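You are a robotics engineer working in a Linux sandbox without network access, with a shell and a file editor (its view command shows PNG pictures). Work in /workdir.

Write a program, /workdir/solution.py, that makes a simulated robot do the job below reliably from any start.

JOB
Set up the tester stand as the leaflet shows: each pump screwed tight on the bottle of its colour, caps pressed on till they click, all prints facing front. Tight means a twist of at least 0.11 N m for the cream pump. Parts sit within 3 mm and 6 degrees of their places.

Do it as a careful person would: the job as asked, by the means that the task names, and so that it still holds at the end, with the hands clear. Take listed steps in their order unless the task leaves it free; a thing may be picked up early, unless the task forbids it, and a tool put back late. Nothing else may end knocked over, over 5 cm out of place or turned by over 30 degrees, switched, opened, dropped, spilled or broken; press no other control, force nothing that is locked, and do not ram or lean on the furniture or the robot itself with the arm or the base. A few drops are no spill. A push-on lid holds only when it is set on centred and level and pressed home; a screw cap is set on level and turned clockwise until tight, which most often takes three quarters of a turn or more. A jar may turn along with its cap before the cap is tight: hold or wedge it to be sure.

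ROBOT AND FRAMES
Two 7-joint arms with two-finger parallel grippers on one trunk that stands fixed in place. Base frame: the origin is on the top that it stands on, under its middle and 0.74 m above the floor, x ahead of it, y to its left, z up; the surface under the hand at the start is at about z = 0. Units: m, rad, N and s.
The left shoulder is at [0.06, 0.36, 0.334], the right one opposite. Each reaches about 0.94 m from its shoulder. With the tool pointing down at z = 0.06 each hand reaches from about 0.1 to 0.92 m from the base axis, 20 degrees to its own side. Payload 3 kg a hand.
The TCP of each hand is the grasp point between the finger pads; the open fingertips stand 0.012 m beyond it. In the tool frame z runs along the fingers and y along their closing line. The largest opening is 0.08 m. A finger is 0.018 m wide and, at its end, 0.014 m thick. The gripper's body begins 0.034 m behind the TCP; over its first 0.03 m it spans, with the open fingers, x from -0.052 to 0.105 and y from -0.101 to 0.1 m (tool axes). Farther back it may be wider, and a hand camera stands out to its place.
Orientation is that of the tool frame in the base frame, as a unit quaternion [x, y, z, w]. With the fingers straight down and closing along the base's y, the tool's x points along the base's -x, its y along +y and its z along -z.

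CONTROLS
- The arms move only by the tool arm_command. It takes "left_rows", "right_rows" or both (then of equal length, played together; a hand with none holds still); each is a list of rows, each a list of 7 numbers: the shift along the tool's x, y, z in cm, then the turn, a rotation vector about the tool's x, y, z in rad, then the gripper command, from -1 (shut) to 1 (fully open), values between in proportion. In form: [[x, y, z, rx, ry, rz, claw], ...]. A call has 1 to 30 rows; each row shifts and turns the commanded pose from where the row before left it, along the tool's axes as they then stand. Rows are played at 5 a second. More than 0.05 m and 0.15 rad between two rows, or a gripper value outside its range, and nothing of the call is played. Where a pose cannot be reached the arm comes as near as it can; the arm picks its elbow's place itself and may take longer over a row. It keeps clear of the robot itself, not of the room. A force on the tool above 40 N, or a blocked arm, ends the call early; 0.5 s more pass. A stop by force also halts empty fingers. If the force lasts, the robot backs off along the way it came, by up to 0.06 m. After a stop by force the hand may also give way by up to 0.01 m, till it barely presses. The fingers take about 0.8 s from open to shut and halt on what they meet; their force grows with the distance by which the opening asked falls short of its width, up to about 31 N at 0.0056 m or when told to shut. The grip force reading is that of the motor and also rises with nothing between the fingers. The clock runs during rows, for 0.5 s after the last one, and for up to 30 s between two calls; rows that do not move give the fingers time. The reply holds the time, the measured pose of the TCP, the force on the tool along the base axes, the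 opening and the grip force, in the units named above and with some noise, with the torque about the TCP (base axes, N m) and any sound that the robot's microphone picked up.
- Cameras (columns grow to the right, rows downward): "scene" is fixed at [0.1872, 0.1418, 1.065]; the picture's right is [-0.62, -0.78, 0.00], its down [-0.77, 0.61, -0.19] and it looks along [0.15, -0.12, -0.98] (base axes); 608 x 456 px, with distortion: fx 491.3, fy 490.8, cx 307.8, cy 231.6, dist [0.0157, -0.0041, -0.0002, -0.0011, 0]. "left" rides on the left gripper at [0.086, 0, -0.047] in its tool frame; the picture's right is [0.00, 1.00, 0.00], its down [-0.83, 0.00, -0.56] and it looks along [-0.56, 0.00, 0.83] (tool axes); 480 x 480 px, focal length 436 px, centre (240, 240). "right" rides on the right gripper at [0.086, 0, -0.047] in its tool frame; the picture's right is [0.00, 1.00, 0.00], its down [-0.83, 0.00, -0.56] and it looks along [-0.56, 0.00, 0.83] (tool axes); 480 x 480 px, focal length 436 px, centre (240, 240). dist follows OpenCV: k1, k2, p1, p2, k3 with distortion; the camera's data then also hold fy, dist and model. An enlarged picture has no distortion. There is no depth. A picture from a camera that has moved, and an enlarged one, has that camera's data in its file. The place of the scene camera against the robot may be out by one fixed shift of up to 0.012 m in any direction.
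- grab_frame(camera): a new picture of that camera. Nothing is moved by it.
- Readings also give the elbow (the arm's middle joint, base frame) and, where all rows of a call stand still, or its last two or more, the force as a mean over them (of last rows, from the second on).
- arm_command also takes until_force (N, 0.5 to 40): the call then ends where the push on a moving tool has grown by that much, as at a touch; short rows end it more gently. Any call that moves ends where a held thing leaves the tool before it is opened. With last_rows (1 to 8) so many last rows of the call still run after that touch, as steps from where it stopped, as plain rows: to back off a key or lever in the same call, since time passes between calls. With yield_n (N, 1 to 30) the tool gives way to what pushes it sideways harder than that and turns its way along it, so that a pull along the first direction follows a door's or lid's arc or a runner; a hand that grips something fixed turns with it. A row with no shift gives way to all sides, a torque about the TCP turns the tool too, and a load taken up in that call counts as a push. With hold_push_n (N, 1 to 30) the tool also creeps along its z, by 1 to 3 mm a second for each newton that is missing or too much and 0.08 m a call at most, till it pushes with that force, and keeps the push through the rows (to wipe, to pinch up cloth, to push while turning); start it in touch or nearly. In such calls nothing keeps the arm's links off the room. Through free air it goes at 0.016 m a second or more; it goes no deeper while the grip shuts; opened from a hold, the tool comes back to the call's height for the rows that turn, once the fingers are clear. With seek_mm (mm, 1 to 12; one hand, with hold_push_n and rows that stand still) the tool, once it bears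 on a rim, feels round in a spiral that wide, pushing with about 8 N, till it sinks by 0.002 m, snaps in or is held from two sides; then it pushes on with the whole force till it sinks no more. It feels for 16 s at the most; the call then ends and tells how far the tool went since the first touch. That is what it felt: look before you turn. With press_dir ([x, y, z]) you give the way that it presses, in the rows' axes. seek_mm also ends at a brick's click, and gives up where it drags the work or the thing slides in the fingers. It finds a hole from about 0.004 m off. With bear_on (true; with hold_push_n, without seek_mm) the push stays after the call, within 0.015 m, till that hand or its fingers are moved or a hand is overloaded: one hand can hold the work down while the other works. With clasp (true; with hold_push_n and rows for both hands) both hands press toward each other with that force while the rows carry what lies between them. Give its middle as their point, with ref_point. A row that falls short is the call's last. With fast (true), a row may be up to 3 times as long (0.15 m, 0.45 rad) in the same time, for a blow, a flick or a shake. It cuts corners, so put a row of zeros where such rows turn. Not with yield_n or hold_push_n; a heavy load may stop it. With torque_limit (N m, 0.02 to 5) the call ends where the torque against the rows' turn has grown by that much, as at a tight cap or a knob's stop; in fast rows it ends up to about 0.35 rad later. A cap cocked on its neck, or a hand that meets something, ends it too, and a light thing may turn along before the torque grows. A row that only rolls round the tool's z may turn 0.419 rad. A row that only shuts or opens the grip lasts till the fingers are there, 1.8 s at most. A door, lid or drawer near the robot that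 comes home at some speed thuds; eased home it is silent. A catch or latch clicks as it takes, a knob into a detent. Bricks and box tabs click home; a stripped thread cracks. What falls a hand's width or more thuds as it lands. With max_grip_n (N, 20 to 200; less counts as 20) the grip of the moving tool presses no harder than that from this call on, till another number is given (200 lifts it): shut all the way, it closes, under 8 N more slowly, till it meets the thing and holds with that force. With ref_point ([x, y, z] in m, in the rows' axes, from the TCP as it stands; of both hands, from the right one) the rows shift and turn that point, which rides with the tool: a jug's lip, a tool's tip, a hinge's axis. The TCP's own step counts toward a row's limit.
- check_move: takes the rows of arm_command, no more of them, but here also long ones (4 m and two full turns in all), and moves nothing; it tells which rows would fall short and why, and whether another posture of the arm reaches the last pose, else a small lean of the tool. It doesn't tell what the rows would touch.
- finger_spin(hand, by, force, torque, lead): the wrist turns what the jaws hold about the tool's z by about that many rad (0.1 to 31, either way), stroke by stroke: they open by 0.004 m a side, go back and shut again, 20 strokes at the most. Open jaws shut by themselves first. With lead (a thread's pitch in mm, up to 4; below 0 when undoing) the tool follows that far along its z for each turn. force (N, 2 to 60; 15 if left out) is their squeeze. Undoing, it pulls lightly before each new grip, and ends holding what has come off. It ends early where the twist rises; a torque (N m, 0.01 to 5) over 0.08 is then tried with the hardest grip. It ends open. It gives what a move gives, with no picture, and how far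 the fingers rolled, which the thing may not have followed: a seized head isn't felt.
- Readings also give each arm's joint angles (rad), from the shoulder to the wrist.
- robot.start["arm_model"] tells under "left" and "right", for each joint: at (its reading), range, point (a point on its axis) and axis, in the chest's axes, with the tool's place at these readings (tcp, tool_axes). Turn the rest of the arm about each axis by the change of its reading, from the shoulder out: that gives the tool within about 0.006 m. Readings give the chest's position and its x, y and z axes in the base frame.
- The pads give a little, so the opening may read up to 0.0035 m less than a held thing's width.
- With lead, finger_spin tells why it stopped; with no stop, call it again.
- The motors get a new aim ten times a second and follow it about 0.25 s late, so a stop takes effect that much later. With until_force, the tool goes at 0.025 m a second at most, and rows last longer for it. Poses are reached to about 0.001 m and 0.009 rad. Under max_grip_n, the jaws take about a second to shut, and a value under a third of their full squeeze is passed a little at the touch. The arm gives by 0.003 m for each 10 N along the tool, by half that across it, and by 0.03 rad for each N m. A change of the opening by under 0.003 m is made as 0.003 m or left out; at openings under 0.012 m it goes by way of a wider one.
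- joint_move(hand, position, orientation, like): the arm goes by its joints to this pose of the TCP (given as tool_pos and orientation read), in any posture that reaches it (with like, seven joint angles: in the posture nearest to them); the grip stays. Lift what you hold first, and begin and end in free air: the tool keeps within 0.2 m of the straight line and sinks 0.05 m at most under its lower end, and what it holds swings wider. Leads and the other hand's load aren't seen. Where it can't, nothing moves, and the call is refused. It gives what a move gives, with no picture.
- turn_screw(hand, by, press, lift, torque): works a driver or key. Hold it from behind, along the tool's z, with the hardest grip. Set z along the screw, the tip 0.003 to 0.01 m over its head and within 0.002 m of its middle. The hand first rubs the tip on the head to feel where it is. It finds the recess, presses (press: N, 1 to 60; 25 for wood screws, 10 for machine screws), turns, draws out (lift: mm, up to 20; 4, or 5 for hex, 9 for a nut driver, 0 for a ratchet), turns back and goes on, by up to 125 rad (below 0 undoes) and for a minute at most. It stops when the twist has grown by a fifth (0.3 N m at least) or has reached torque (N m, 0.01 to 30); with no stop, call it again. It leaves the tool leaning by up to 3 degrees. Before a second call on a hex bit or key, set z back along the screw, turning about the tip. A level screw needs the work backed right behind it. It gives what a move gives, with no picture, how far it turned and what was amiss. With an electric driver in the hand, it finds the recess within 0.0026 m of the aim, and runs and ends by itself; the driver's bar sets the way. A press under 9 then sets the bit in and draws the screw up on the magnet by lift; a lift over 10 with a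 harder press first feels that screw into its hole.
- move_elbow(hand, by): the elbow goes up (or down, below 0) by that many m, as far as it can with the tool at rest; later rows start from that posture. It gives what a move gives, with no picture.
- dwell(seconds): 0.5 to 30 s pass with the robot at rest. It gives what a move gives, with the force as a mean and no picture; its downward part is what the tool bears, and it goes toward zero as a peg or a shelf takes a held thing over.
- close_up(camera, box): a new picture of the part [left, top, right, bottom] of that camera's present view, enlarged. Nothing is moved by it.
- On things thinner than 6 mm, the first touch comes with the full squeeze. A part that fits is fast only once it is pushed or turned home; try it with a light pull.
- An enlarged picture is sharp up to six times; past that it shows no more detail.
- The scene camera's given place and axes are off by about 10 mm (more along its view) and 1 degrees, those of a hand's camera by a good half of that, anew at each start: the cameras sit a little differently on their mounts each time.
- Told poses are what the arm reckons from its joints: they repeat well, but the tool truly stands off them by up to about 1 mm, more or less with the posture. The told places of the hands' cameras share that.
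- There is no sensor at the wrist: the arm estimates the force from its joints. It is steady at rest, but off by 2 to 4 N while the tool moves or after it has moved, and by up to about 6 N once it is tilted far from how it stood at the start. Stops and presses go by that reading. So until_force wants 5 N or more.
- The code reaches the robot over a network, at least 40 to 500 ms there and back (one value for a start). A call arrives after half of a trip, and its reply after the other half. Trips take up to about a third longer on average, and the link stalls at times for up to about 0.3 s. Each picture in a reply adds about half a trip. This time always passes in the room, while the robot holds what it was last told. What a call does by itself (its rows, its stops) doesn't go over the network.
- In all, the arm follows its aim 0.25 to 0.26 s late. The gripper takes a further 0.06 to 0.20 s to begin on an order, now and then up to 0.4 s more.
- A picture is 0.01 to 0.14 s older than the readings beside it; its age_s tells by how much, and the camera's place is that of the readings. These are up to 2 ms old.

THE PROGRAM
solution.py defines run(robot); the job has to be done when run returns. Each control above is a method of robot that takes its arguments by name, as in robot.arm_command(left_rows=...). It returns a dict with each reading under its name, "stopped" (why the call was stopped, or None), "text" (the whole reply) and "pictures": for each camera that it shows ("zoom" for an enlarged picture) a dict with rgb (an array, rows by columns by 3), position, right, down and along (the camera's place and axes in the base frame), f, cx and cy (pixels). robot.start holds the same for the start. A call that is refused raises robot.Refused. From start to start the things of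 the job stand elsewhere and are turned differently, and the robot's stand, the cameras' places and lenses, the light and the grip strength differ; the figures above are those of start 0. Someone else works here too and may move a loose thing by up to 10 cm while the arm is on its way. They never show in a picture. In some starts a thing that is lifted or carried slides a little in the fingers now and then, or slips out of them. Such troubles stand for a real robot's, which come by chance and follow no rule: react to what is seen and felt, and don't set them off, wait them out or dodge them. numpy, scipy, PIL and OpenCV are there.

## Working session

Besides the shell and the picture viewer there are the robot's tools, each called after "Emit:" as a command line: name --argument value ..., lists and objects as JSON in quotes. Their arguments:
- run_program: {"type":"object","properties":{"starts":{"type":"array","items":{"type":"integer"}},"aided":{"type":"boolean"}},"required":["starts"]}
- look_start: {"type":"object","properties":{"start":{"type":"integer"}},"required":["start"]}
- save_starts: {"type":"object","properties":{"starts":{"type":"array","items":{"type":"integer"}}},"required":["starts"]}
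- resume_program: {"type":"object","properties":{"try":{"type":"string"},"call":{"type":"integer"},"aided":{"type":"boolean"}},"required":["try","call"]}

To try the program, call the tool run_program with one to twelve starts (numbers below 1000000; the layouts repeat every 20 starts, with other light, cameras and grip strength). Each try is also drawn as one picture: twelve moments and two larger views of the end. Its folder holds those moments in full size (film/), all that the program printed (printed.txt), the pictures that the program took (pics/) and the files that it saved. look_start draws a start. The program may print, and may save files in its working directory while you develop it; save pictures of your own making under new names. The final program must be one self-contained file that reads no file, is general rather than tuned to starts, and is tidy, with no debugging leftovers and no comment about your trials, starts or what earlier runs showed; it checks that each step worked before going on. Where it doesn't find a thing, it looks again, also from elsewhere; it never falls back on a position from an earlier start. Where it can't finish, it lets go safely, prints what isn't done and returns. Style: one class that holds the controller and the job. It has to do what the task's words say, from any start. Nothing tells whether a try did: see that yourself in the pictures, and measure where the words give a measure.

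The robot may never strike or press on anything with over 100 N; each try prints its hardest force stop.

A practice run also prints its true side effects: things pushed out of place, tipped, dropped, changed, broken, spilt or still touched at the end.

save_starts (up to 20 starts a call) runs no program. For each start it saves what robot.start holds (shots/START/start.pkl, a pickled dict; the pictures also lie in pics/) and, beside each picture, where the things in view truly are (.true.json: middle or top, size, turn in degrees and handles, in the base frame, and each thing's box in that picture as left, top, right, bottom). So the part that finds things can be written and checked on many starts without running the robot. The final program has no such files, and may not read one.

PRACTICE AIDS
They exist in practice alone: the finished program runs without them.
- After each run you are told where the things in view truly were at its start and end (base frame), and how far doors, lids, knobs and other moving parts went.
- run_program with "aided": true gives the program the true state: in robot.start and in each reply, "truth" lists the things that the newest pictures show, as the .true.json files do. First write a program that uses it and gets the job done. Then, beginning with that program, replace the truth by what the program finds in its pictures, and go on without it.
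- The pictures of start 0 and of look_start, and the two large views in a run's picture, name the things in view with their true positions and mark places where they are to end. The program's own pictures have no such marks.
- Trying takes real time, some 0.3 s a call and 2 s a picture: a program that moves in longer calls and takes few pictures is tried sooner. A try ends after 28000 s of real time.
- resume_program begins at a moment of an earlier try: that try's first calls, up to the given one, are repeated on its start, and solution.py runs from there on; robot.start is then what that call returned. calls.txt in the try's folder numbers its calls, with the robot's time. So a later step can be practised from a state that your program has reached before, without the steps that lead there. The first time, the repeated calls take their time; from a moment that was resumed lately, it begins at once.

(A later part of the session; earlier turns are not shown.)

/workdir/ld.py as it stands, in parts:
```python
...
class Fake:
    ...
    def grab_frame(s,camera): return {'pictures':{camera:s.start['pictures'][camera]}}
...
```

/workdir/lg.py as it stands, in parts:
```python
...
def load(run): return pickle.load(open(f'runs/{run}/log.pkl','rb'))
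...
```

```bash
cd /workdir; cat src/40_job.py
```

```text
    # Finding a thing again

    def middle(self, thing):
        return apply(thing.pose, thing.shape.middle[None])[0]

    def gone(self, thing, views):
        """Whether the pictures show a thing's place without it; if it is there, its pose is refined."""
        return self.support(thing, views, thing.pose)[1] > 15 and not self.confirm(thing, views)

    def search(self, thing, views=()):
        """Finds a thing that has moved, and whatever moved with it: near its last place, or anywhere."""
        self.lose(thing)
        views, self.floor = list(views), TALLEST if thing.kind == "card" else HIGH - 0.015
        try:
            for leans in () if thing.last_seen is None else ((0, 15), (30, 40), (45, 55)):
                views += self.look_at(thing.last_seen, 0.38, leans=leans)
                if leans[0]:
                    for other in self.things.values():
                        if other.colour and not other.stage and other.pose is not None and self.gone(other, views):
                            self.lose(other)
                    self.take_stock(views)
                    if not self.missing():
                        return
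            self.survey()
        finally:
            self.floor = 0.0
        if thing.pose is None:
            raise Setback(f"the {thing.name} was not found")

    def inspect(self, thing):
        """Looks at a thing's faces till it is clear which of them bears its mark."""
        if thing.pose is None:
            self.search(thing)
        for sides in ((0, 180), (0, -30, 30), (150, 180, 210), (-45, 45), (135, 225)):
            if self.certainty(thing) > 0.8:
                return
            points, normal = MARKS[thing.kind]
            x, y, z = thing.pose[:3, :3] @ normal
            angles = ({"leans": (0, 20)} if abs(z) > 0.7 else
                      {"leans": (50, 35), "headings": np.arctan2(-y, -x) + np.array(sides) * DEGREE})
            views = self.look_at(apply(thing.pose, points).mean(0), 0.2 + thing.shape.size / 2, thing=thing, **angles)
            if self.gone(thing, views):
                self.search(thing, views)
            else:
                self.read_mark(thing, views)

    # Choosing grasps

    @staticmethod
    def grip_width(thing, grasp):
        return np.ptp(thing.shape.boxes[0], axis=0)[abs(grasp[:3, 1]).argmax()]

    @staticmethod
    def across(thing):
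        """The level axis of a fallen part along which the fingers can close on it."""
        extent = np.ptp(thing.shape.boxes[0], axis=0)
        return next(axis for axis in (Y, X, UP) if abs(thing.pose[2, :3] @ axis) < 0.72 and extent @ axis < 0.05)

    def grasps(self, thing, goal):
        """Sets of tool poses in a part's frame, with their lean, that take it as it lies and
        can set it down with the side goal up."""
        kind = HANDLING[thing.kind]
        if upright(thing.pose):
            for lean in kind.pitches:
                higher = tip_depth(lean * DEGREE) - tip_depth(0)
                yield lean, [shift(x * MM - kind.ahead * np.sin(pitch * DEGREE), 0, height * MM + higher)
                             @ pointing(yaw * DEGREE, pitch * DEGREE)
                             for (x, height, yaw), pitch in product(kind.grips, {lean, -lean})]
            return
        across, up, (low, high) = self.across(thing), thing.pose[2, :3], thing.shape.boxes[0]
        up = unit(up - across * (up @ across))
        swing = angle_about(across, up, goal)
        if abs(goal @ across) > 0.5 or abs(swing) > 2.2:
            return
        for lean in (45, 35, 55, 25) if abs(swing) > 0.8 else (0, 20, -20, 35, -35, 50, -50):
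            back = about(across, np.copysign(1, swing) * lean * DEGREE) @ up
            point = (low + high) / 2
            for side in {tuple(np.round(up)), tuple(np.round(goal))}:
                half = np.abs(side) @ (high - low) / 2
                lowest = tip_depth(np.arccos(np.clip(back @ side, 0, 1))) + 0.0025 - kind.rests_at * (side[2] > 0)
                point = point + np.multiply(side, max(half - tip_depth(0), lowest - half))
            yield abs(lean), [frame(point, turn_of(np.column_stack([np.cross(back, line), line, -back])))
                              for line in (across, -across)]

    def access(self, arm, thing, pose, grasp, spare, skip=(), skews=(0,), slanted=False):
        """The best way for an arm to bring a grasp down on a thing in this pose, with the
        fingers so much wider than it; None if there is none. It comes straight down, or
        slanted along the fingers. With skews, closing the fingers may turn the thing."""
        kind, other = HANDLING[thing.kind], self.other(arm)
        opening = self.grip_width(thing, grasp) + 2 * spare if len(skews) == 1 else OPEN
        hand, loaded = self.hand_balls(opening), self.hand_balls(opening, thing, grasp)
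        spins = thing.shape.round and abs(pose[2, 2]) > 0.98
        pivot, ways = shift(0 if spins else grasp[0, 3]), []
        bottom = apply(pose, thing.shape.corners)[:, 2].min()
        for tier, top in enumerate((max(HIGH - bottom, kind.clear + 0.03), HIGH + 0.035 - bottom, kind.clear)):
            for yaw, slant in product(range(0, 360, 10) if spins else skews, {False, slanted}):
                turn = pivot @ spin(z=yaw * DEGREE) @ inverse(pivot)
                tool = pose @ turn @ grasp
                rise = tool[:3, 2] / min(tool[2, 2], -0.5) if slant else UP
                line = np.array([shift(*rise * z) @ tool for z in np.linspace(top, 0, 17)])
                gap, zone = self.hand_gaps(line, hand, [thing, *skip])
                if gap < 0.001 or zone < -0.015 or self.hand_gaps(line[-1:], HAND)[0] < 0.001:
                    continue
                if slanted and self.room_gaps(apply(line, loaded[len(hand):, :3]), loaded[len(hand):, 3],
                                              [thing]).min() < -0.002:
                    continue
                found = self.best_posture(arm, line[::4], loaded, [thing],
                                          None if other.load else self.parking(other))
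                if found:
                    cost = (found[0] + 250 * max(0.012 - min(gap, zone), 0) + 3 * (zone < 0)
                            + tier / 2 + slant + abs(yaw) / 15 * (not spins))
                    ways.append(Record(cost=cost, posture=found[1], spot=pose, turn=turn, rise=rise, top=top,
                                       opening=opening))
            if ways:
                return min(ways, key=lambda way: way.cost)
        return None

    def way_in(self, thing, seat, base, arm, grasp):
        return self.access(arm, thing, seat, grasp, HANDLING[thing.kind].spare, [] if base is self.stand else [base])

    def plan(self, thing, onward, goal=UP, skews=(0,)):
        """The arm, the grasp and the way down to a thing, or None. onward gives the way to its
        next place for an arm and a grasp; there it will have the side goal up."""
        plans, held_by = [], []
        if thing.kind in HOLDERS and upright(thing.pose):
            held_by = [self.things[HOLDERS[thing.kind][0]]]
        for lean, grasps in self.grasps(thing, goal):
            for arm, grasp in product(self.arms.values(), grasps):
                take = (self.access(arm, thing, thing.pose, grasp, 0.011, held_by, skews, not held_by)
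                        or self.access(arm, thing, thing.pose, grasp, 0.004, held_by, skews, not held_by))
                give = take and onward(arm, grasp)
                if give:
                    cost = take.cost + give.cost + abs(grasp[0, 3]) / 0.04 + 0.6 * (arm is not self.active)
                    plans.append((cost + lean / 12 * upright(thing.pose), arm, grasp, take))
            if plans and min(plan[0] for plan in plans) < 5 + lean / 8:
                break
        return min(plans, key=lambda plan: plan[0])[1:] if plans else None

    # Taking and setting down

    def take(self, thing, arm, grasp, way):
        """Picks a thing up, after looking at it from above and from close by."""
        self.take_turn(arm, way.posture)
        self.set_fingers(arm, way.opening)
        views = []
        near = apply(thing.pose, thing.shape.corners)[:, 2].max() - (thing.pose @ grasp)[2, 3] + 0.025
        for height in (way.top, min(near, way.top)):
            if views:
                self.glide(arm, shift(*way.rise * height) @ thing.pose @ way.turn @ grasp)
            views.append(self.snapshot(arm.hand))
            if self.gone(thing, views[-1:]) or self.gone(thing, views):
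                self.lose(thing)
                raise Setback(f"the {thing.name} is no longer where it was seen")
        self.settle(arm, shift(*way.rise * height) @ thing.pose @ way.turn @ grasp)
        arm.origin, way.spot, self.clicked = way, thing.pose, False
        self.grip(arm, thing, thing.pose @ way.turn, grasp)
        self.lift(arm, way)

    def grip(self, arm, thing, pose, grasp):
        """Goes down round a thing and closes the fingers on it."""
        if self.glide(arm, pose @ grasp, 0.005, touch=7):
            self.lose(thing)
            arm.shunned.append(arm.origin.posture)
            raise Setback(f"the fingers met something on their way to the {thing.name}")
        self.settle(arm, pose @ grasp)
        for _ in range(2):
            self.set_fingers(arm, 0.0)
            if -0.0037 < self.width(arm) - self.grip_width(thing, grasp) < 0.002:
                break
        else:
            self.lose(thing)
            raise Setback(f"the fingers did not close on the {thing.name}")
        off = inverse(self.tool(arm)) @ pose @ grasp
        arm.load, arm.grasp = thing, grasp @ shift(-off[0, 3], 0, -off[2, 3])
        arm.held_width, arm.firm_grasp = self.width(arm), arm.grasp

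    def lift(self, arm, way):
        """Lifts the held part, a little aside if something hangs close over it."""
        start = self.tool(arm)
        load = self.carried_by(arm)[len(self.hand_balls(OPEN)):]
        line = np.array([shift(*way.rise * z) @ start for z in np.linspace(0.03, way.top, 12)])
        asides = [np.eye(4)] + [shift(*point) for point in circle(5, 0, 12)]
        spared = [thing for thing in self.things.values() if thing.kind != "room"]
        gaps = [self.room_gaps(apply(aside @ line, load[:, :3]), load[:, 3], spared, within=0.002).min()
                for aside in asides]
        aside = asides[np.argmax(gaps)]
        self.glide(arm, aside @ line[0], 0.008)
        self.glide(arm, aside @ line[-1])

    def side_view(self, arm):
        """A list with the other hand's picture of the held part; empty if it cannot see it."""
        other, thing = self.other(arm), arm.load
        if self.active is other:
            return [self.snapshot(other.hand)]
        angles = np.array((0, 20, -20, 40, -40) if thing.kind == "card" else (35, -35, 55, -55)) * DEGREE
        across = np.arctan2(*self.tool(arm)[1::-1, 1])
        return self.look_at(thing.pose[:3, 3], 0.22 + thing.shape.size / 2, [other], leans=(65, 50), thing=thing,
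                            headings=across + np.append(angles, angles + np.pi))

    def measure_slide(self, arm, views):
        """Finds how the held part lies in the fingers; a small slide is likelier than a large one."""
        thing, tool, fits = arm.load, self.tool(arm), []
        reaches = (-0.003, -0.002, 0, 0) if thing.kind == "card" else (0.005, 0.003, -0.002, -0.001, 0, 0)
        for aside, down, turn in product((0, -0.005, 0.005), (0, 0.005), np.array((0, -0.008, 0.008)) / thing.shape.size):
            pose = shift(z=-down) @ tool @ frame(aside * X, turn * Y) @ inverse(arm.firm_grasp)
            pose = self.fit(thing, views, pose, IN_HAND, reaches, tool)
            slide = inverse(tool) @ pose @ arm.firm_grasp
            merit = np.mean([self.merit(thing, [view], pose) for view in views])
            fits.append((merit - length(slide[:3, 3]) / 0.07 - length(turn_of(slide)) / 2, pose))
        score, pose = max(fits, key=lambda fit: fit[0])
        if score < 0.25:
            raise Setback(f"the {thing.name} cannot be made out in the fingers")
        arm.grasp = arm.firm_grasp = inverse(pose) @ tool

    def measure_load(self, arm, base):
        """Measures the held part, and tells where this arm's camera sees the thing under it.
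        That camera shows a slide but hardly its extent, and the card only edge-on: then the
        other hand looks from the side."""
        thing, tool, views = arm.load, self.tool(arm), [self.snapshot(arm.hand)]
        seen, firm = self.refit(base, views), tool @ inverse(arm.firm_grasp)
        pose = self.fit(thing, views, firm, LEVEL, (0.004, 0.002, -0.002, -0.0015, -0.001, 0, 0))
        slide = (pose - firm)[:3, 3] @ tool[:3, :3]
        if (thing.kind != "card" and length(slide * [1, 0.5, 1]) < 0.0016
                and self.snugness(thing, views, pose, 0.0005) > 0.5):
            arm.grasp = inverse(pose) @ tool
        else:
            for view in self.side_view(arm):
                view.error = inverse(self.eye(view)) @ seen @ inverse(self.refit(base, [view])) @ self.eye(view)
                views.append(view)
            self.measure_slide(arm, views)
        thing.pose = self.tool(arm) @ inverse(arm.grasp)
        return seen

    def hover(self, arm, seat, base):
        """Brings the held part down to just over its seat, measuring on the way. Gives the
        way taken and the seat as this arm has to aim at it."""
        thing = arm.load
        for _ in range(4):
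            way, planned = self.way_in(thing, seat, base, arm, arm.grasp), arm.grasp
            if not way:
                raise NoWay(f"the {thing.name} cannot be set in as it lies in the fingers")
            self.take_turn(arm, way.posture)
            target = seat @ way.turn
            for height in (way.top, HANDLING[thing.kind].hover):
                self.glide(arm, shift(z=height) @ target @ arm.grasp, 0.012)
                seen = self.measure_load(arm, base) @ inverse(base.pose) @ seat
                target = shift(*(seen - seat)[:3, 3]) @ seat @ way.turn
                slide = inverse(planned) @ arm.grasp
                if length(slide[:3, 3]) > 0.004 or length(turn_of(slide)) > 0.05:
                    self.rise(arm, way.top - height)
                    break
            else:
                self.settle(arm, shift(z=height) @ target @ arm.grasp, inverse(arm.grasp)[:3, 3])
                return way, target
        raise Setback(f"the {thing.name} keeps sliding in the fingers")

    def set_in(self, arm, seat, base):
        """Lowers the held part till it rests in its seat; it feels its way if it meets a rim."""
        thing, rests_at = arm.load, HANDLING[arm.load.kind].rests_at
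        way, target = self.hover(arm, seat, base)
        self.glide(arm, shift(z=rests_at - 0.002 if rests_at else 0) @ target @ arm.grasp, 0.002, touch=8)
        if thing.pose[2, 3] - seat[2, 3] - rests_at > 0.002:
            self.play(arm, [np.zeros(6)] * 3, hold_push_n=8, seek_mm=4, press_dir=(-self.tool(arm)[2, :3]).tolist())
        short = thing.pose[2, 3] - seat[2, 3] - rests_at
        if short > 0.0025:
            raise Setback(f"the {thing.name} stopped {short / MM:.0f} mm short of its seat")
        return way

    def let_go(self, arm, way):
        """Opens the fingers and rises; gives pictures of the part from close by and from above."""
        arm.load, views = None, []
        self.set_fingers(arm, way.opening)
        self.play(arm, [np.zeros(6)] * 2)
        for height in (0.04, way.top - 0.04):
            self.glide(arm, shift(*way.rise * height) @ self.tool(arm))
            views.append(self.snapshot(arm.hand))
        return views

    def set_down(self, arm, way):
        """Sets the held part on a spot, where it has to be looked for afresh."""
        thing, tool = arm.load, way.spot @ way.turn @ arm.grasp
        self.take_turn(arm, way.posture)
        self.glide(arm, shift(*way.rise * (0.02 if thing.kind not in HOLDERS else way.top)) @ tool)
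        self.glide(arm, shift(z=-0.002) @ tool, 0.003, touch=6)
        self.let_go(arm, way)
        self.lose(thing)

    # Moving a part that cannot go straight to its seat

    @contextmanager
    def imagining(self, poses):
        """Lets the planner see things, given by name, in other poses."""
        before = {name: self.things[name].pose for name in poses}
        try:
            for name, pose in poses.items():
                self.things[name].pose = pose
            yield
        finally:
            for name, pose in before.items():
                self.things[name].pose = pose

    def free_spots(self, thing, rest):
        """Frames on the table before the stand with room for a thing that lies so, the roomiest first."""
        yaws = (0,) if thing.shape.round and abs(rest[2, 2]) > 0.98 else range(0, 360, 45)
        spots = self.stand.pose @ np.array([frame((x, y, 0), yaw * DEGREE * UP) for x, y, yaw in product(
            np.arange(-0.55, 0.56, 0.05), np.arange(-0.33, 0.13, 0.05), yaws)])
        room = self.room_gaps(apply(spots @ rest, thing.shape.corners), 0.0, [thing], within=0.1).min(1)
        for base, radius in ((0, 0.14), *((arm.base, 0.17) for arm in self.arms.values())):
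            room = np.minimum(room, (length(spots[:, :3, 3] - base) - radius) * 0.7)
        order = np.argsort(0.03 * length(spots[:, :3, 3] - self.stand.pose[:3, 3]) - room)
        return spots[order[room[order] > 0.012]]

    def quarter_turns(self, thing):
        """The sides of a fallen part to turn upward next. A cap may be let go short of that, and tip."""
        if upright(thing.pose):
            return []
        up = np.round(thing.pose[2, :3])
        side = np.cross(self.across(thing), up)
        sides = [UP] if abs(side[2]) > 0.5 else [side, -side]
        if thing.kind == "cap":
            sides += [unit(side + 0.36 * up) for side in sides]
        return [] if thing.kind == "pump" else sides

    def plan_move(self, thing, goal, onward, later):
        """A plan to set a thing down with the side goal up, on a spot from which it can go on
        once the things in later stand as given there; with the way down to that spot."""
        rest = resting(thing.shape, goal)
        spots = self.free_spots(thing, rest)

        @cache
        def leads_on(index):
            with self.imagining({**later, thing.name: spots[index] @ resting(thing.shape, np.round(goal))}):
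                return bool(any(self.plan(thing, lambda *_: Record(cost=0), side) for side in self.quarter_turns(thing))
                            or self.plan(thing, onward))

        def way_down(arm, grasp):
            best = None
            for index in np.flatnonzero(length(spots[:, :3, 3] - arm.base) < 0.7)[:100]:
                way = self.access(arm, thing, spots[index] @ rest, grasp, 0.008)
                if way and (not best or way.cost < best.cost - 1) and leads_on(index):
                    best = way
                if best and best.cost < 4:
                    break
            return best

        skews = (0, -30, 30, -50, 50) if thing.kind == "block" and upright(thing.pose) else (0,)
        plan = self.plan(thing, way_down, goal, skews)
        return plan and (*plan, way_down(*plan[:2]))

    def relocate(self, thing, onward, later):
        """Turns a thing toward upright, or else moves it to a better spot."""
        same = UP if upright(thing.pose) else unit(thing.pose[2, :3])
        for goal in () if thing.kind in HOLDERS and upright(thing.pose) else (*self.quarter_turns(thing), same):
            plan = self.plan_move(thing, goal, onward, later)
            if plan:
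                arm, grasp, way, way_down = plan
                self.take(thing, arm, grasp, way)
                return self.set_down(arm, way_down)
        raise NoWay(f"no arm can take the {thing.name} to its place")

    def fetch(self, thing, onward):
        """Picks a thing up so that it can go to its seat; gives the arm that holds it."""
        for _ in range(5):
            self.inspect(thing)
            plan = self.certainty(thing) > 0.2 and self.plan(thing, onward)
            if plan:
                self.take(thing, *plan)
                return plan[0]
            self.relocate(thing, onward, {})
        raise Setback(f"the {thing.name} does not come to lie as it is needed")
```

```bash
cd /workdir; OMP_NUM_THREADS=1 python rv.py 024_start1001 3 1 92 93 94 95 96 97 2>&1 | tail -3; cat rv.py
```

```text
# rv.py RUN ncols scale idx..   (overlay = the state just after that picture was used)
from ld import *
R=Replay(sys.argv[1])
if len(sys.argv)<3: print(R.index()); sys.exit()
ims=[]; idx=[int(i)%len(R.log) for i in sys.argv[4:]]
for i in idx:
    v=R.view(i); nxt=R.log[i+1]['state'] if i+1<len(R.log) else R.d['end']
    held=[a.load for a in R.j.arms.values() if a.load]; R.restore(nxt)
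    for a in R.j.arms.values():
        if a.load and a.load in held: a.load.pose=R.j.tool(a)@inverse(a.grasp)
        elif a.load: a.load.pose=R.log[i]['state']['things'][a.load.name][0]
    ims.append(show(R.j,v))
lg.mont(ims,'pics/a.png',int(sys.argv[2]),float(sys.argv[3]),[f"{i} n{R.log[i]['n']} {R.log[i]['by']}" for i in idx])
```

View /workdir/pics/a.png

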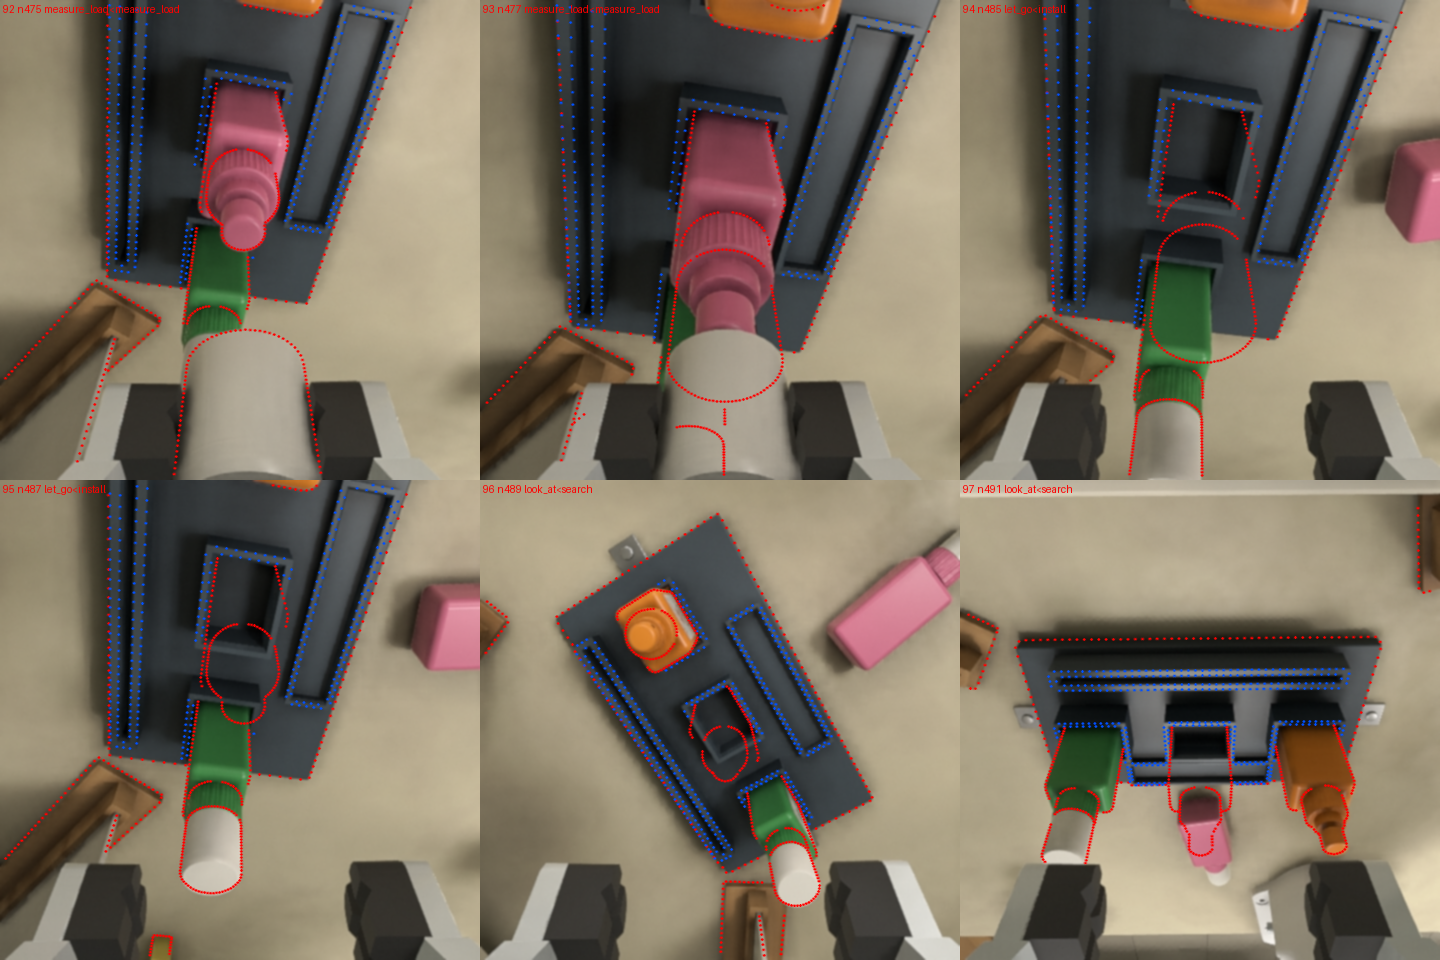

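```bash
cd /workdir; cat dev.py | head -80; grep -n "" runs/024_start1001/printed.txt | head -30; ls runs/024_start1001/film; sed -n 387,391p runs/024_start1001/moves.txt | cut -c60-600
```

```text
import pickle, time, traceback, sys
np.set_printoptions(precision=4, suppress=True, linewidth=170)
TRUE_NAME = {"bottle": "hand cream bottle", "pump": "cream pump", "cap": "dust cap", "block": "price block",
             "card": "poster card", "rack": "pump rack", "rest": "card rest"}
TRUE_MID = {"bottle": .0475, "pump": -.01, "cap": .0145, "block": .013, "card": .09, "rack": .037, "rest": .016}
class Dev(TesterStandJob):
    def __init__(self, robot):
        super().__init__(robot); self.log = []; self.calls = []; self.n = 0; self.truth = []; self.t0 = time.time(); self.cpu = time.process_time()
    def say(self, *a):
        print(f"[{self.n} {self.readings['time']:.0f}s]", *a); self.note(*a)
    def note(self, *a):
        print(f"[{self.n} {self.readings['time']:.0f}s p{len(self.log)}]", *a, file=open("notes.txt", "a"))
    def back_out(self):
        self.note("SETBACK", sys.exc_info()[1]); super().back_out()
    def call(self, control, **k):
        try:
            return super().call(control, **k)
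        except self.robot.Refused as e:
            self.calls.append(dict(n=self.n, control=control, hand=k.get("hand"), by="REFUSED", k=k, before=self.posture(self.arms[k.get("hand", "left")]), p=len(self.log), state=self.state(), reply={a: b for a, b in self.readings.items() if a not in ("pictures", "truth", "text", "arm_model")}))
            self.note("REFUSED", control, str(e)[:200]); raise
    def heard_reply(self, control, k, reply):
        self.n += 1; self.reply = reply
        hand = k.get("hand") or next((h for h in HANDS if f"{h}_rows" in k), None)
        if hand and "time" in reply:
            by = "<".join(f.name for f in traceback.extract_stack()[::-1] if f.name not in ("heard_reply", "f", "call", "play"))[:45]
            self.calls.append(dict(n=self.n, control=control, hand=hand, by=by, k=k, before=self.posture(self.arms[hand]), p=len(self.log), reply={a: b for a, b in reply.items() if a not in ("pictures", "truth", "text")}))
            print(self.n, f"{reply['time']:.0f}s p{len(self.log)}", hand[0], control[:5], by, reply[f"{hand}_tool_pos"], "F", reply[f"{hand}_contact_force"], "w", reply[f"{hand}_gripper_width"], (reply["stopped"] or "")[:90], reply.get("heard") or "", file=open("moves.txt", "a"))
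        if reply.get("stopped") and not ("until_force" in k and "as much as was asked" in reply["stopped"]):
            (self.note if control == "finger_spin" or "seek_mm" in k else self.say)("STOP", control, reply["stopped"][:130])
        if "seek_mm" in k: self.note("SEEK", reply["stopped"], {a: b for a, b in reply.items() if not a.startswith(("left", "right", "chest")) and a not in ("pictures", "truth", "text", "stopped")})
        if reply.get("heard"): (self.note if reply["heard"] == "snap" else self.say)("heard", reply["heard"])
        if control == "grab_frame": self.truth = reply.get("truth") or []
    def snapshot(self, camera):
        v = super().snapshot(camera); pic = self.reply["pictures"][camera]
        self.log.append(dict(n=self.n, cam=camera, by=sys._getframe(1).f_code.co_name + "<" + sys._getframe(2).f_code.co_name,
            pic={**pic, "rgb": cv2.imencode(".png", np.asarray(pic["rgb"]))[1].tobytes()}, truth=self.truth,
            readings={k: x for k, x in self.readings.items() if k not in ("pictures", "text", "truth", "arm_model")}, state=self.state()))
        v.truth = self.truth
        return v
    def measure_load(self, arm, base):
        firm = arm.firm_grasp; th = arm.load
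        seen = super().measure_load(arm, base); d = inverse(firm) @ arm.grasp
        self.note("   load", len(self.log) - 1, th.name, "SLID" if firm is not arm.firm_grasp else "", (d[:3, 3] / MM).round(1), (turn_of(d) / DEGREE).round(1), self.err(th), "base", ((seen - base.pose)[:2, 3] / MM).round(1))
        return seen
    def attempt(self, step):
        super().attempt(step); th = step.thing
        if th.stage >= step.stage: self.note("done", step.aim, self.active and self.active.hand, self.err(th), [t.name for t in self.missing()] or "")
    def locate(self, thing, views):
        ok = super().locate(thing, views)
        if thing.last_seen is not None: self.note("   locate", thing.name, ok and (f"up {thing.pose[2, :3].round(2)} merit {self.merit(thing, views, thing.pose):.2f}", self.err(thing)))
        return ok
    def take(self, thing, arm, grasp, way):
        self.note("   take", thing.name, arm.hand, "up", thing.pose[2, :3].round(2), "grasp", (grasp[:3, 3] / MM).round(), grasp[:3, 2].round(2), f"cost {way.cost:.1f} top {way.top:.3f} votes", thing.votes.round(1))
        super().take(thing, arm, grasp, way)
    def set_down(self, arm, way):
        self.say("   set_down", arm.load.name, way.spot[:3, 3], way.spot[2, :3].round(2)); super().set_down(arm, way)
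    def state(self):
        return dict(mount=dict(self.mount), table=dict(self.table_colour),
                    things={k: (t.pose, t.stage, None if t.votes is None else t.votes.copy(), t.last_seen) for k, t in self.things.items()},
                    arms={h: (a.load and a.load.name, a.grasp, a.opening) for h, a in self.arms.items()})
    def err(self, thing, truth=None):
        c = [t for t in (self.truth if truth is None else truth) if t["name"] == TRUE_NAME.get(thing.kind)]
        if not c or thing.pose is None: return ""
        mid = (thing.pose @ shift(z=TRUE_MID[thing.kind]))[:3, 3]
        t = min(c, key=lambda t: length(mid - t["centre"]))
        dy = (yaw_of(thing.pose) / DEGREE - t["yaw"] + 180) % 360 - 180
        return f"err {np.round((mid - t['centre']) / MM, 1)}" + (f" yaw {dy:.1f}" if thing.kind in ("bottle", "block", "card", "rack", "rest") else "") + f" tilt {tilt_of(thing.pose) / DEGREE:.1f}/{t['tilt']}"
    def save(self):
        pickle.dump(dict(log=self.log, calls=self.calls, end=self.state(), start={k: v for k, v in self.robot.start.items() if k != "pictures"} | {"pictures": {"scene": {"position": self.robot.start["pictures"]["scene"]["position"]}}}), open("log.pkl", "wb"))
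        self.say(f"real {time.time() - self.t0:.0f}s cpu {time.process_time() - self.cpu:.0f}s pictures {len(self.log)}")
class Spy:
    def __init__(self, robot): self.r = robot; self.start = robot.start; self.Refused = robot.Refused; self.job = None
    def __getattr__(self, name):
        def f(**k):
            reply = getattr(self.r, name)(**k); self.job.heard_reply(name, k, reply); return reply
        return f
def make(robot, cls=Dev):
    spy = Spy(robot); spy.job = cls(spy); return spy.job
1:[58 129s] STOP arm_command stopped in row 4 (right hand): the held thing left the tool; the commanded pose is now the measured one
2:Setback: the block slipped out of the fingers.
3:[76 194s]    set_down block [0.3788 0.2497 0.    ] [ 0. -0.  1.]
4:[416 941s] STOP arm_command stopped in row 5 (right hand): the held thing left the tool; the commanded pose is now the measured one
5:Setback: the cap 1 slipped out of the fingers.
6:Setback: the cap 2 does not sit in its place.
7:Setback: the fingers met something on their way to the cap 2.
8:Setback: the fingers met something on their way to the cap 2.
9:Setback: the fingers met something on their way to the cap 2.
10:Setback: the fingers met something on their way to the cap 2.
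11:Setback: the fingers met something on their way to the cap 2.
12:Setback: the fingers met something on their way to the cap 2.
13:Setback: the fingers met something on their way to the cap 2.
14:[771 1714s] LEFT ['a cap on the pink pump', "the pink pump's cap pressed home", 'a cap on the orange pump', "the orange pump's cap pressed home", 'the price block in its slot', 'the card in its slot']
15:[771 1714s] real 1925s cpu 280s pictures 164
00_0s.png
01_37s.png
02_74s.png
03_202s.png
04_286s.png
05_408s.png
06_571s.png
07_805s.png
08_1058s.png
09_1307s.png
10_1526s.png
11_1714s.png
work<run [0.3601, -0.2, 0.132] F [-1.3, -0.2, -0.4] w 0.0263 stopped in row 17 (right hand): the force on the tool changed by as much as was asked; the snap
tempt<wo [0.36, -0.2002, 0.1327] F [-1.6, 0.2, 0.1] w 0.0432  
un<<modu [0.36, -0.2002, 0.1327] F [-1.6, 0.2, 0.1] w 0.0432  
work<run [0.3599, -0.2, 0.1733] F [0.1, 2.1, 0.2] w 0.0432  
work<run [0.36, -0.2, 0.2133] F [-1.7, 0.4, 0.7] w 0.0432  
```

```bash
cd /workdir; python - <<'E'
import pickle
d=pickle.load(open('runs/024_start1001/log.pkl','rb'))
for c in d['calls']:
    if 480<=c['n']<=486:
        r=c['reply']; print(c['n'],r['time'],{k:v for k,v in r.items() if k.startswith('right') or k in('stopped','heard')}); print('   ',{k:(v if 'rows' not in k else (len(v),[round(x,3) for x in v[0]])) for k,v in c['k'].items()})
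for i in (92,93,94,95):
    print(i,[(t['name'],t['centre'],t['tilt']) for t in d['log'][i]['truth'] if t['name'] in('hand cream bottle','cream pump','dust cap')])
E
```

```text
480 1061.5 {'stopped': None, 'right_tool_pos': [0.3605, -0.1997, 0.1618], 'right_orientation': [0.767, -0.641, 0.0, 0.001], 'right_contact_force': [0.9, -1.3, 1.4], 'right_torque': [0.08, -0.14, -0.14], 'right_gripper_width': 0.0263, 'right_grasp_force': 23.5, 'right_joint angles': [0.866, -0.311, -0.436, 2.899, -0.257, 0.541, -1.08], 'right_elbow': [0.0701, -0.4022, 0.658], "right joints allow a turn about the tool's z of": [4.014, -3.142]}
    {'right_rows': (2, [0.023, -0.097, -0.04, 0.002, -0.001, 0.002, -1.0])}
481 1065.5 {'stopped': "stopped in row 17 (right hand): the force on the tool changed by as much as was asked; the commanded pose now lies on the row's line, as far along as the tool got", 'right_tool_pos': [0.3601, -0.2, 0.132], 'right_orientation': [0.765, -0.644, 0.001, -0.001], 'right_contact_force': [-1.3, -0.2, -0.4], 'right_torque': [-0.05, -0.19, -0.08], 'right_gripper_width': 0.0263, 'right_grasp_force': 24.0, 'right_joint angles': [0.89, -0.195, -0.457, 2.913, -0.218, 0.412, -1.103], 'right_elbow': [0.0951, -0.3741, 0.658], "right joints allow a turn about the tool's z of": [3.316, -3.142], 'heard': 'snap'}
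    {'right_rows': (17, [0.0, 0.004, 0.192, 0.0, -0.0, 0.0, -1.0]), 'until_force': 8}
482 1066.8 {'stopped': None, 'right_tool_pos': [0.36, -0.2002, 0.1327], 'right_orientation': [0.765, -0.644, 0.001, 0.001], 'right_contact_force': [-1.6, 0.2, 0.1], 'right_mean force': [-1.48, 0.11, -0.11], 'right_torque': [-0.02, -0.08, -0.13], 'right_gripper_width': 0.0432, 'right_grasp_force': 0.1, 'right_joint angles': [0.888, -0.199, -0.457, 2.913, -0.22, 0.415, -1.103], 'right_elbow': [0.095, -0.375, 0.6581], "right joints allow a turn about the tool's z of": [3.316, -3.142]}
    {'right_rows': (1, [0.0, 0.0, 0.0, 0.0, 0.0, 0.0, 0.075])}
483 1068.0 {'stopped': None, 'right_tool_pos': [0.36, -0.2002, 0.1327], 'right_orientation': [0.765, -0.644, 0.001, 0.001], 'right_contact_force': [-1.6, 0.2, 0.1], 'right_mean force': [-1.58, 0.18, 0.14], 'right_torque': [0.0, -0.08, -0.12], 'right_gripper_width': 0.0432, 'right_grasp_force': 0.1, 'right_joint angles': [0.888, -0.199, -0.457, 2.913, -0.22, 0.415, -1.103], 'right_elbow': [0.095, -0.375, 0.6581], "right joints allow a turn about the tool's z of": [3.316, -3.142]}
    {'right_rows': (2, [0.0, 0.0, 0.0, 0.0, 0.0, 0.0, 0.075])}
484 1069.5 {'stopped': None, 'right_tool_pos': [0.3599, -0.2, 0.1733], 'right_orientation': [0.765, -0.644, 0.001, 0.0], 'right_contact_force': [0.1, 2.1, 0.2], 'right_torque': [-0.2, -0.22, -0.08], 'right_gripper_width': 0.0432, 'right_grasp_force': 0.0, 'right_joint angles': [0.85, -0.354, -0.419, 2.899, -0.262, 0.583, -1.072], 'right_elbow': [0.06, -0.4111, 0.6571], "right joints allow a turn about the tool's z of": [4.014, -3.142]}
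    {'right_rows': (4, [0.004, 0.0, -1.333, 0.0, -0.0, -0.0, 0.075])}
486 1071.3 {'stopped': None, 'right_tool_pos': [0.36, -0.2, 0.2133], 'right_orientation': [0.765, -0.644, 0.001, 0.0], 'right_contact_force': [-1.7, 0.4, 0.7], 'right_torque': [-0.03, -0.28, -0.12], 'right_gripper_width': 0.0432, 'right_grasp_force': 0.0, 'right_joint angles': [0.831, -0.478, -0.386, 2.866, -0.262, 0.74, -1.063], 'right_elbow': [0.0299, -0.4381, 0.65], "right joints allow a turn about the tool's z of": [4.014, -3.142]}
    {'right_rows': (4, [0.002, -0.002, -1.333, -0.0, -0.0, 0.0, 0.075])}
92 [('hand cream bottle', [0.36, -0.114, 0.06], 0), ('hand cream bottle', [0.36, -0.2, 0.06], 0), ('hand cream bottle', [0.36, -0.285, 0.06], 0), ('cream pump', [0.36, -0.114, 0.084], 0), ('dust cap', [0.36, -0.2, 0.205], 0), ('cream pump', [0.36, -0.2, 0.084], 0), ('dust cap', [0.36, -0.114, 0.126], 0), ('cream pump', [0.36, -0.285, 0.084], 0), ('dust cap', [0.267, -0.619, 0.015], 0)]
93 [('hand cream bottle', [0.36, -0.114, 0.06], 0), ('hand cream bottle', [0.36, -0.2, 0.06], 0), ('hand cream bottle', [0.36, -0.285, 0.06], 0), ('cream pump', [0.36, -0.114, 0.084], 0), ('dust cap', [0.36, -0.2, 0.156], 0), ('cream pump', [0.36, -0.2, 0.084], 0), ('dust cap', [0.36, -0.114, 0.126], 0), ('cream pump', [0.36, -0.285, 0.084], 0), ('dust cap', [0.267, -0.619, 0.015], 0)]
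94 [('hand cream bottle', [0.36, -0.114, 0.06], 0), ('hand cream bottle', [0.205, -0.207, 0.017], 91), ('hand cream bottle', [0.36, -0.285, 0.06], 0), ('cream pump', [0.36, -0.114, 0.084], 0), ('dust cap', [0.139, -0.22, 0.015], 91), ('cream pump', [0.18, -0.211, 0.016], 91), ('dust cap', [0.36, -0.114, 0.126], 0), ('cream pump', [0.36, -0.285, 0.084], 0), ('dust cap', [0.267, -0.619, 0.015], 0)]
95 [('hand cream bottle', [0.36, -0.114, 0.06], 0), ('hand cream bottle', [0.204, -0.207, 0.016], 90), ('hand cream bottle', [0.36, -0.285, 0.06], 0), ('cream pump', [0.36, -0.114, 0.084], 0), ('dust cap', [0.139, -0.22, 0.016], 90), ('cream pump', [0.18, -0.212, 0.016], 90), ('dust cap', [0.36, -0.114, 0.126], 0), ('cream pump', [0.36, -0.285, 0.084], 0), ('dust cap', [0.267, -0.619, 0.015], 0)]
```

```bash
cd /workdir; cp solution.py solution_024.py; grep -h "snap" runs/02*/moves.txt | awk '{print $6}' | cut -c1-22 | sort | uniq -c; cat > solution.py <<'E'
def run(robot):
    def look(tag):
        r = robot.grab_frame(camera="right")
        print(tag, r.get("time"), r.get("heard"), [(t['name'][:6], t['centre'], t['tilt']) for t in r.get("truth") or [] if t['name'] in ('hand cream bottle', 'cream pump', 'dust cap') and abs(t['centre'][1] + .21) < .04])
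    look("start")
    r = robot.arm_command(right_rows=[[0, 0, 0, 0, 0, 0, 0.075]]); print(r.get("heard"), r["stopped"]); look("opened")
    r = robot.arm_command(right_rows=[[0, 0, 0, 0, 0, 0, 0.075]] * 2); print(r.get("heard"), r["stopped"]); look("waited")
    for i in range(4):
        r = robot.arm_command(right_rows=[[0, 0, -1.0, 0, 0, 0, 0.075]]); print(r.get("heard"), r["stopped"]); look("up")
E
```

```text
      1 glide<set_in<install<a
     35 press_home<attempt<att
```

Emit:
resume_program --try "024_start1001" --call 481 --aided true

```text
start 1001: the program ran to its end; ended at 1074 s after 13 calls; force stops 0; side effects: none; picture: runs/025_start1001/film.png
truly, at the start (base frame, m): hand cream bottle middle [0.248, 0.05, 0.048], turned -46.0 degrees; hand cream bottle middle [0.22, 0.168, 0.048], turned -124.0 degrees; hand cream bottle middle [0.32, 0.057, 0.048], turned -74.0 degrees; poster card middle [0.478, 0.057, 0.098], turned -122.0 degrees; price block middle [0.3, -0.382, 0.013], turned 6.0 degrees; cream pump middle [0.552, -0.479, 0.064], turned -71.0 degrees; dust cap middle [0.366, -0.499, 0.015], turned -60.0 degrees; cream pump middle [0.516, -0.375, 0.064], turned -71.0 degrees; dust cap middle [0.339, -0.556, 0.015], turned -98.0 degrees; cream pump middle [0.534, -0.427, 0.064], turned -71.0 degrees; dust cap middle [0.267, -0.619, 0.015], turned 138.0 degrees; leaflet middle [0.684, -0.2, 0.273], turned -90.0 degrees; card rest middle [0.478, 0.057, 0.016], turned -122.0 degrees; pump rack middle [0.534, -0.427, 0.037], turned -71.0 degrees
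truly, at the end (base frame, m): hand cream bottle middle [0.36, -0.114, 0.06], turned -90.0 degrees; hand cream bottle middle [0.265, -0.213, 0.031], turned -88.0 degrees; hand cream bottle middle [0.36, -0.285, 0.06], turned -90.0 degrees; poster card middle [0.478, 0.057, 0.098], turned -122.0 degrees; cream pump middle [0.36, -0.114, 0.084], turned -120.0 degrees; dust cap middle [0.2, -0.216, 0.017], turned 102.0 degrees; cream pump middle [0.241, -0.214, 0.025], turned -91.0 degrees; dust cap middle [0.36, -0.114, 0.126], turned -36.0 degrees; leaflet middle [0.684, -0.2, 0.273], turned -90.0 degrees; card rest middle [0.478, 0.057, 0.016], turned -122.0 degrees
start None None [('hand c', [0.36, -0.199, 0.06], 0), ('dust c', [0.36, -0.199, 0.126], 0), ('cream ', [0.36, -0.199, 0.085], 0)]
None None
opened None None [('hand c', [0.363, -0.199, 0.061], 4), ('dust c', [0.367, -0.198, 0.128], 4), ('cream ', [0.364, -0.199, 0.086], 4)]
None None
waited None None [('hand c', [0.363, -0.199, 0.061], 4), ('dust c', [0.367, -0.198, 0.128], 4), ('cream ', [0.364, -0.199, 0.086], 4)]
None None
up None None [('hand c', [0.363, -0.199, 0.071], 4), ('dust c', [0.367, -0.198, 0.138], 4), ('cream ', [0.364, -0.198, 0.096], 4)]
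None None
up None None [('hand c', [0.364, -0.198, 0.081], 3), ('dust c', [0.367, -0.198, 0.148], 3), ('cream ', [0.365, -0.198, 0.106], 3)]
None None
up None None [('hand c', [0.367, -0.197, 0.082], 11), ('dust c', [0.354, -0.197, 0.148], 11), ('cream ', [0.362, -0.197, 0.107], 11)]
None None
up None None [('hand c', [0.277, -0.211, 0.042], 97), ('dust c', [0.21, -0.212, 0.033], 97), ('cream ', [0.252, -0.212, 0.038], 97)]
```

```bash
cd /workdir; ls runs/025_start1001/pics | tail -30; python - <<'E'
import glob,cv2,numpy as np
fs=sorted(glob.glob('runs/025_start1001/pics/*right.png'))[-7:]
ims=[cv2.imread(f) for f in fs]; ims.append(ims[-1]*0)
cv2.imwrite('pics/a.png',np.vstack([np.hstack(ims[:4]),np.hstack(ims[4:8])])[::1,::1])
E
```

```text
531_right.json
531_right.png
533_right.json
533_right.png
535_right.json
535_right.png
537_right.json
537_right.png
539_right.json
539_right.png
541_right.json
541_right.png
543_right.json
543_right.png
```

View /workdir/pics/a.png

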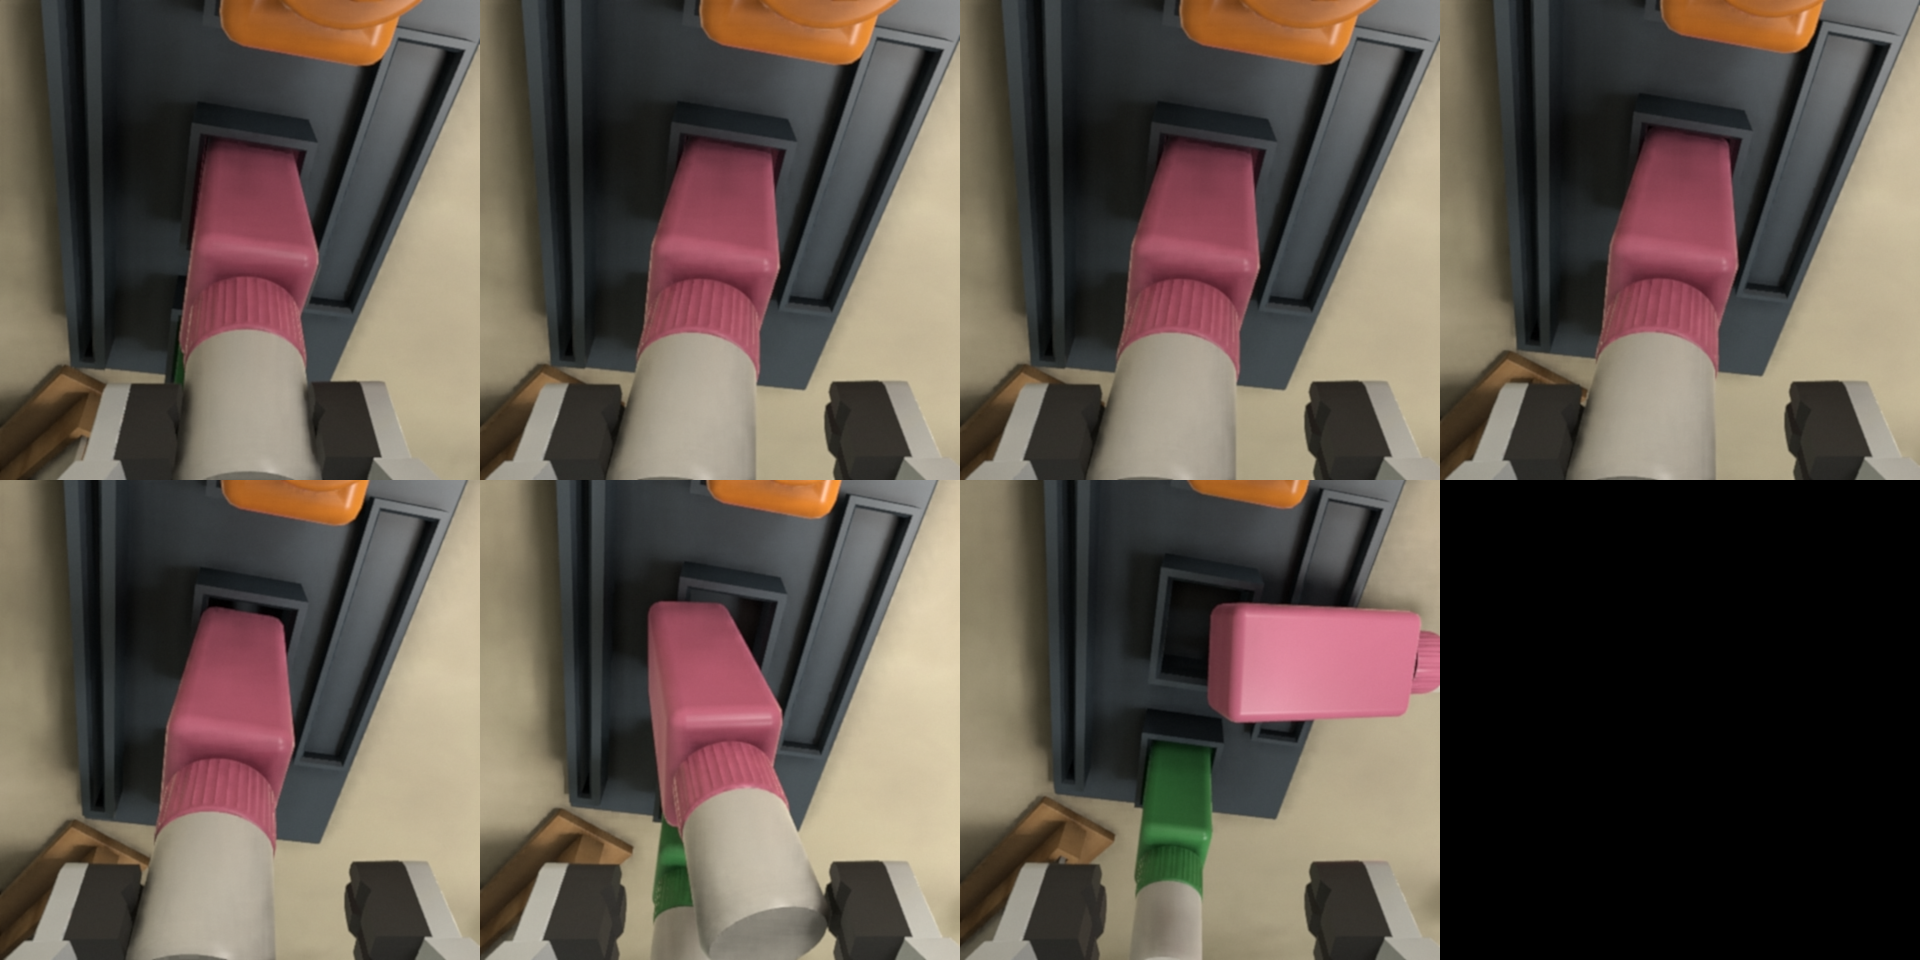

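```bash
cd /workdir; cat > solution.py <<'E'
def run(robot):
    def look(tag):
        r = robot.grab_frame(camera="right")
        print(tag, [(t['name'][:6], t['centre'], t['tilt']) for t in r.get("truth") or [] if t['name'] in ('hand cream bottle', 'dust cap') and abs(t['centre'][1] + .21) < .04])
    def go(row, n=1):
        r = robot.arm_command(right_rows=[row] * n); print(r.get("heard"), r["stopped"], r["right_contact_force"], r["right_gripper_width"], end=" ")
    go([0, 0, 0, 0, 0, 0, 0.075]); look("opened")
    for c in (0.4, 0.7, 1.0):
        go([0, 0, 0, 0, 0, 0, c]); look(f"wider {c}")
    for i in range(3):
        go([0, 0, -0.7, 0, 0, 0, 1]); look("up")
E
```

```text
(no output)
```

Emit:
resume_program --try "024_start1001" --call 481 --aided true

```text
start 1001: the program ran to its end; ended at 1075 s after 14 calls; force stops 0; side effects: none; picture: runs/026_start1001/film.png
truly, at the start (base frame, m): hand cream bottle middle [0.248, 0.05, 0.048], turned -46.0 degrees; hand cream bottle middle [0.22, 0.168, 0.048], turned -124.0 degrees; hand cream bottle middle [0.32, 0.057, 0.048], turned -74.0 degrees; poster card middle [0.478, 0.057, 0.098], turned -122.0 degrees; price block middle [0.3, -0.382, 0.013], turned 6.0 degrees; cream pump middle [0.552, -0.479, 0.064], turned -71.0 degrees; dust cap middle [0.366, -0.499, 0.015], turned -60.0 degrees; cream pump middle [0.516, -0.375, 0.064], turned -71.0 degrees; dust cap middle [0.339, -0.556, 0.015], turned -98.0 degrees; cream pump middle [0.534, -0.427, 0.064], turned -71.0 degrees; dust cap middle [0.267, -0.619, 0.015], turned 138.0 degrees; leaflet middle [0.684, -0.2, 0.273], turned -90.0 degrees; card rest middle [0.478, 0.057, 0.016], turned -122.0 degrees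; pump rack middle [0.534, -0.427, 0.037], turned -71.0 degrees
truly, at the end (base frame, m): hand cream bottle middle [0.36, -0.114, 0.06], turned -90.0 degrees; hand cream bottle middle [0.36, -0.2, 0.06], turned -90.0 degrees; hand cream bottle middle [0.36, -0.285, 0.06], turned -90.0 degrees; poster card middle [0.478, 0.057, 0.098], turned -122.0 degrees; cream pump middle [0.36, -0.114, 0.084], turned -120.0 degrees; dust cap middle [0.36, -0.2, 0.126], turned 53.0 degrees; cream pump middle [0.36, -0.2, 0.084], turned -75.0 degrees; dust cap middle [0.36, -0.114, 0.126], turned -36.0 degrees; cream pump middle [0.36, -0.285, 0.084], turned -73.0 degrees; card rest middle [0.478, 0.057, 0.016], turned -122.0 degrees; leaflet middle [0.684, -0.2, 0.273], turned -90.0 degrees
None None [-1.6, 0.2, 0.1] 0.0432 opened [('hand c', [0.363, -0.199, 0.061], 4), ('dust c', [0.367, -0.198, 0.128], 4)]
None None [-0.7, 0.2, 1.0] 0.0562 wider 0.4 [('hand c', [0.36, -0.2, 0.06], 0), ('dust c', [0.36, -0.2, 0.126], 0)]
None None [-0.7, 0.2, 1.1] 0.068 wider 0.7 [('hand c', [0.36, -0.2, 0.06], 0), ('dust c', [0.36, -0.2, 0.126], 0)]
None None [-0.7, 0.2, 1.1] 0.0799 wider 1.0 [('hand c', [0.36, -0.2, 0.06], 0), ('dust c', [0.36, -0.2, 0.126], 0)]
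None None [-0.4, -0.9, 1.6] 0.0799 up [('hand c', [0.36, -0.2, 0.06], 0), ('dust c', [0.36, -0.2, 0.126], 0)]
None None [-0.6, 0.3, 0.2] 0.0799 up [('hand c', [0.36, -0.2, 0.06], 0), ('dust c', [0.36, -0.2, 0.126], 0)]
None None [0.7, 0.8, 0.2] 0.0799 up [('hand c', [0.36, -0.2, 0.06], 0), ('dust c', [0.36, -0.2, 0.126], 0)]
```

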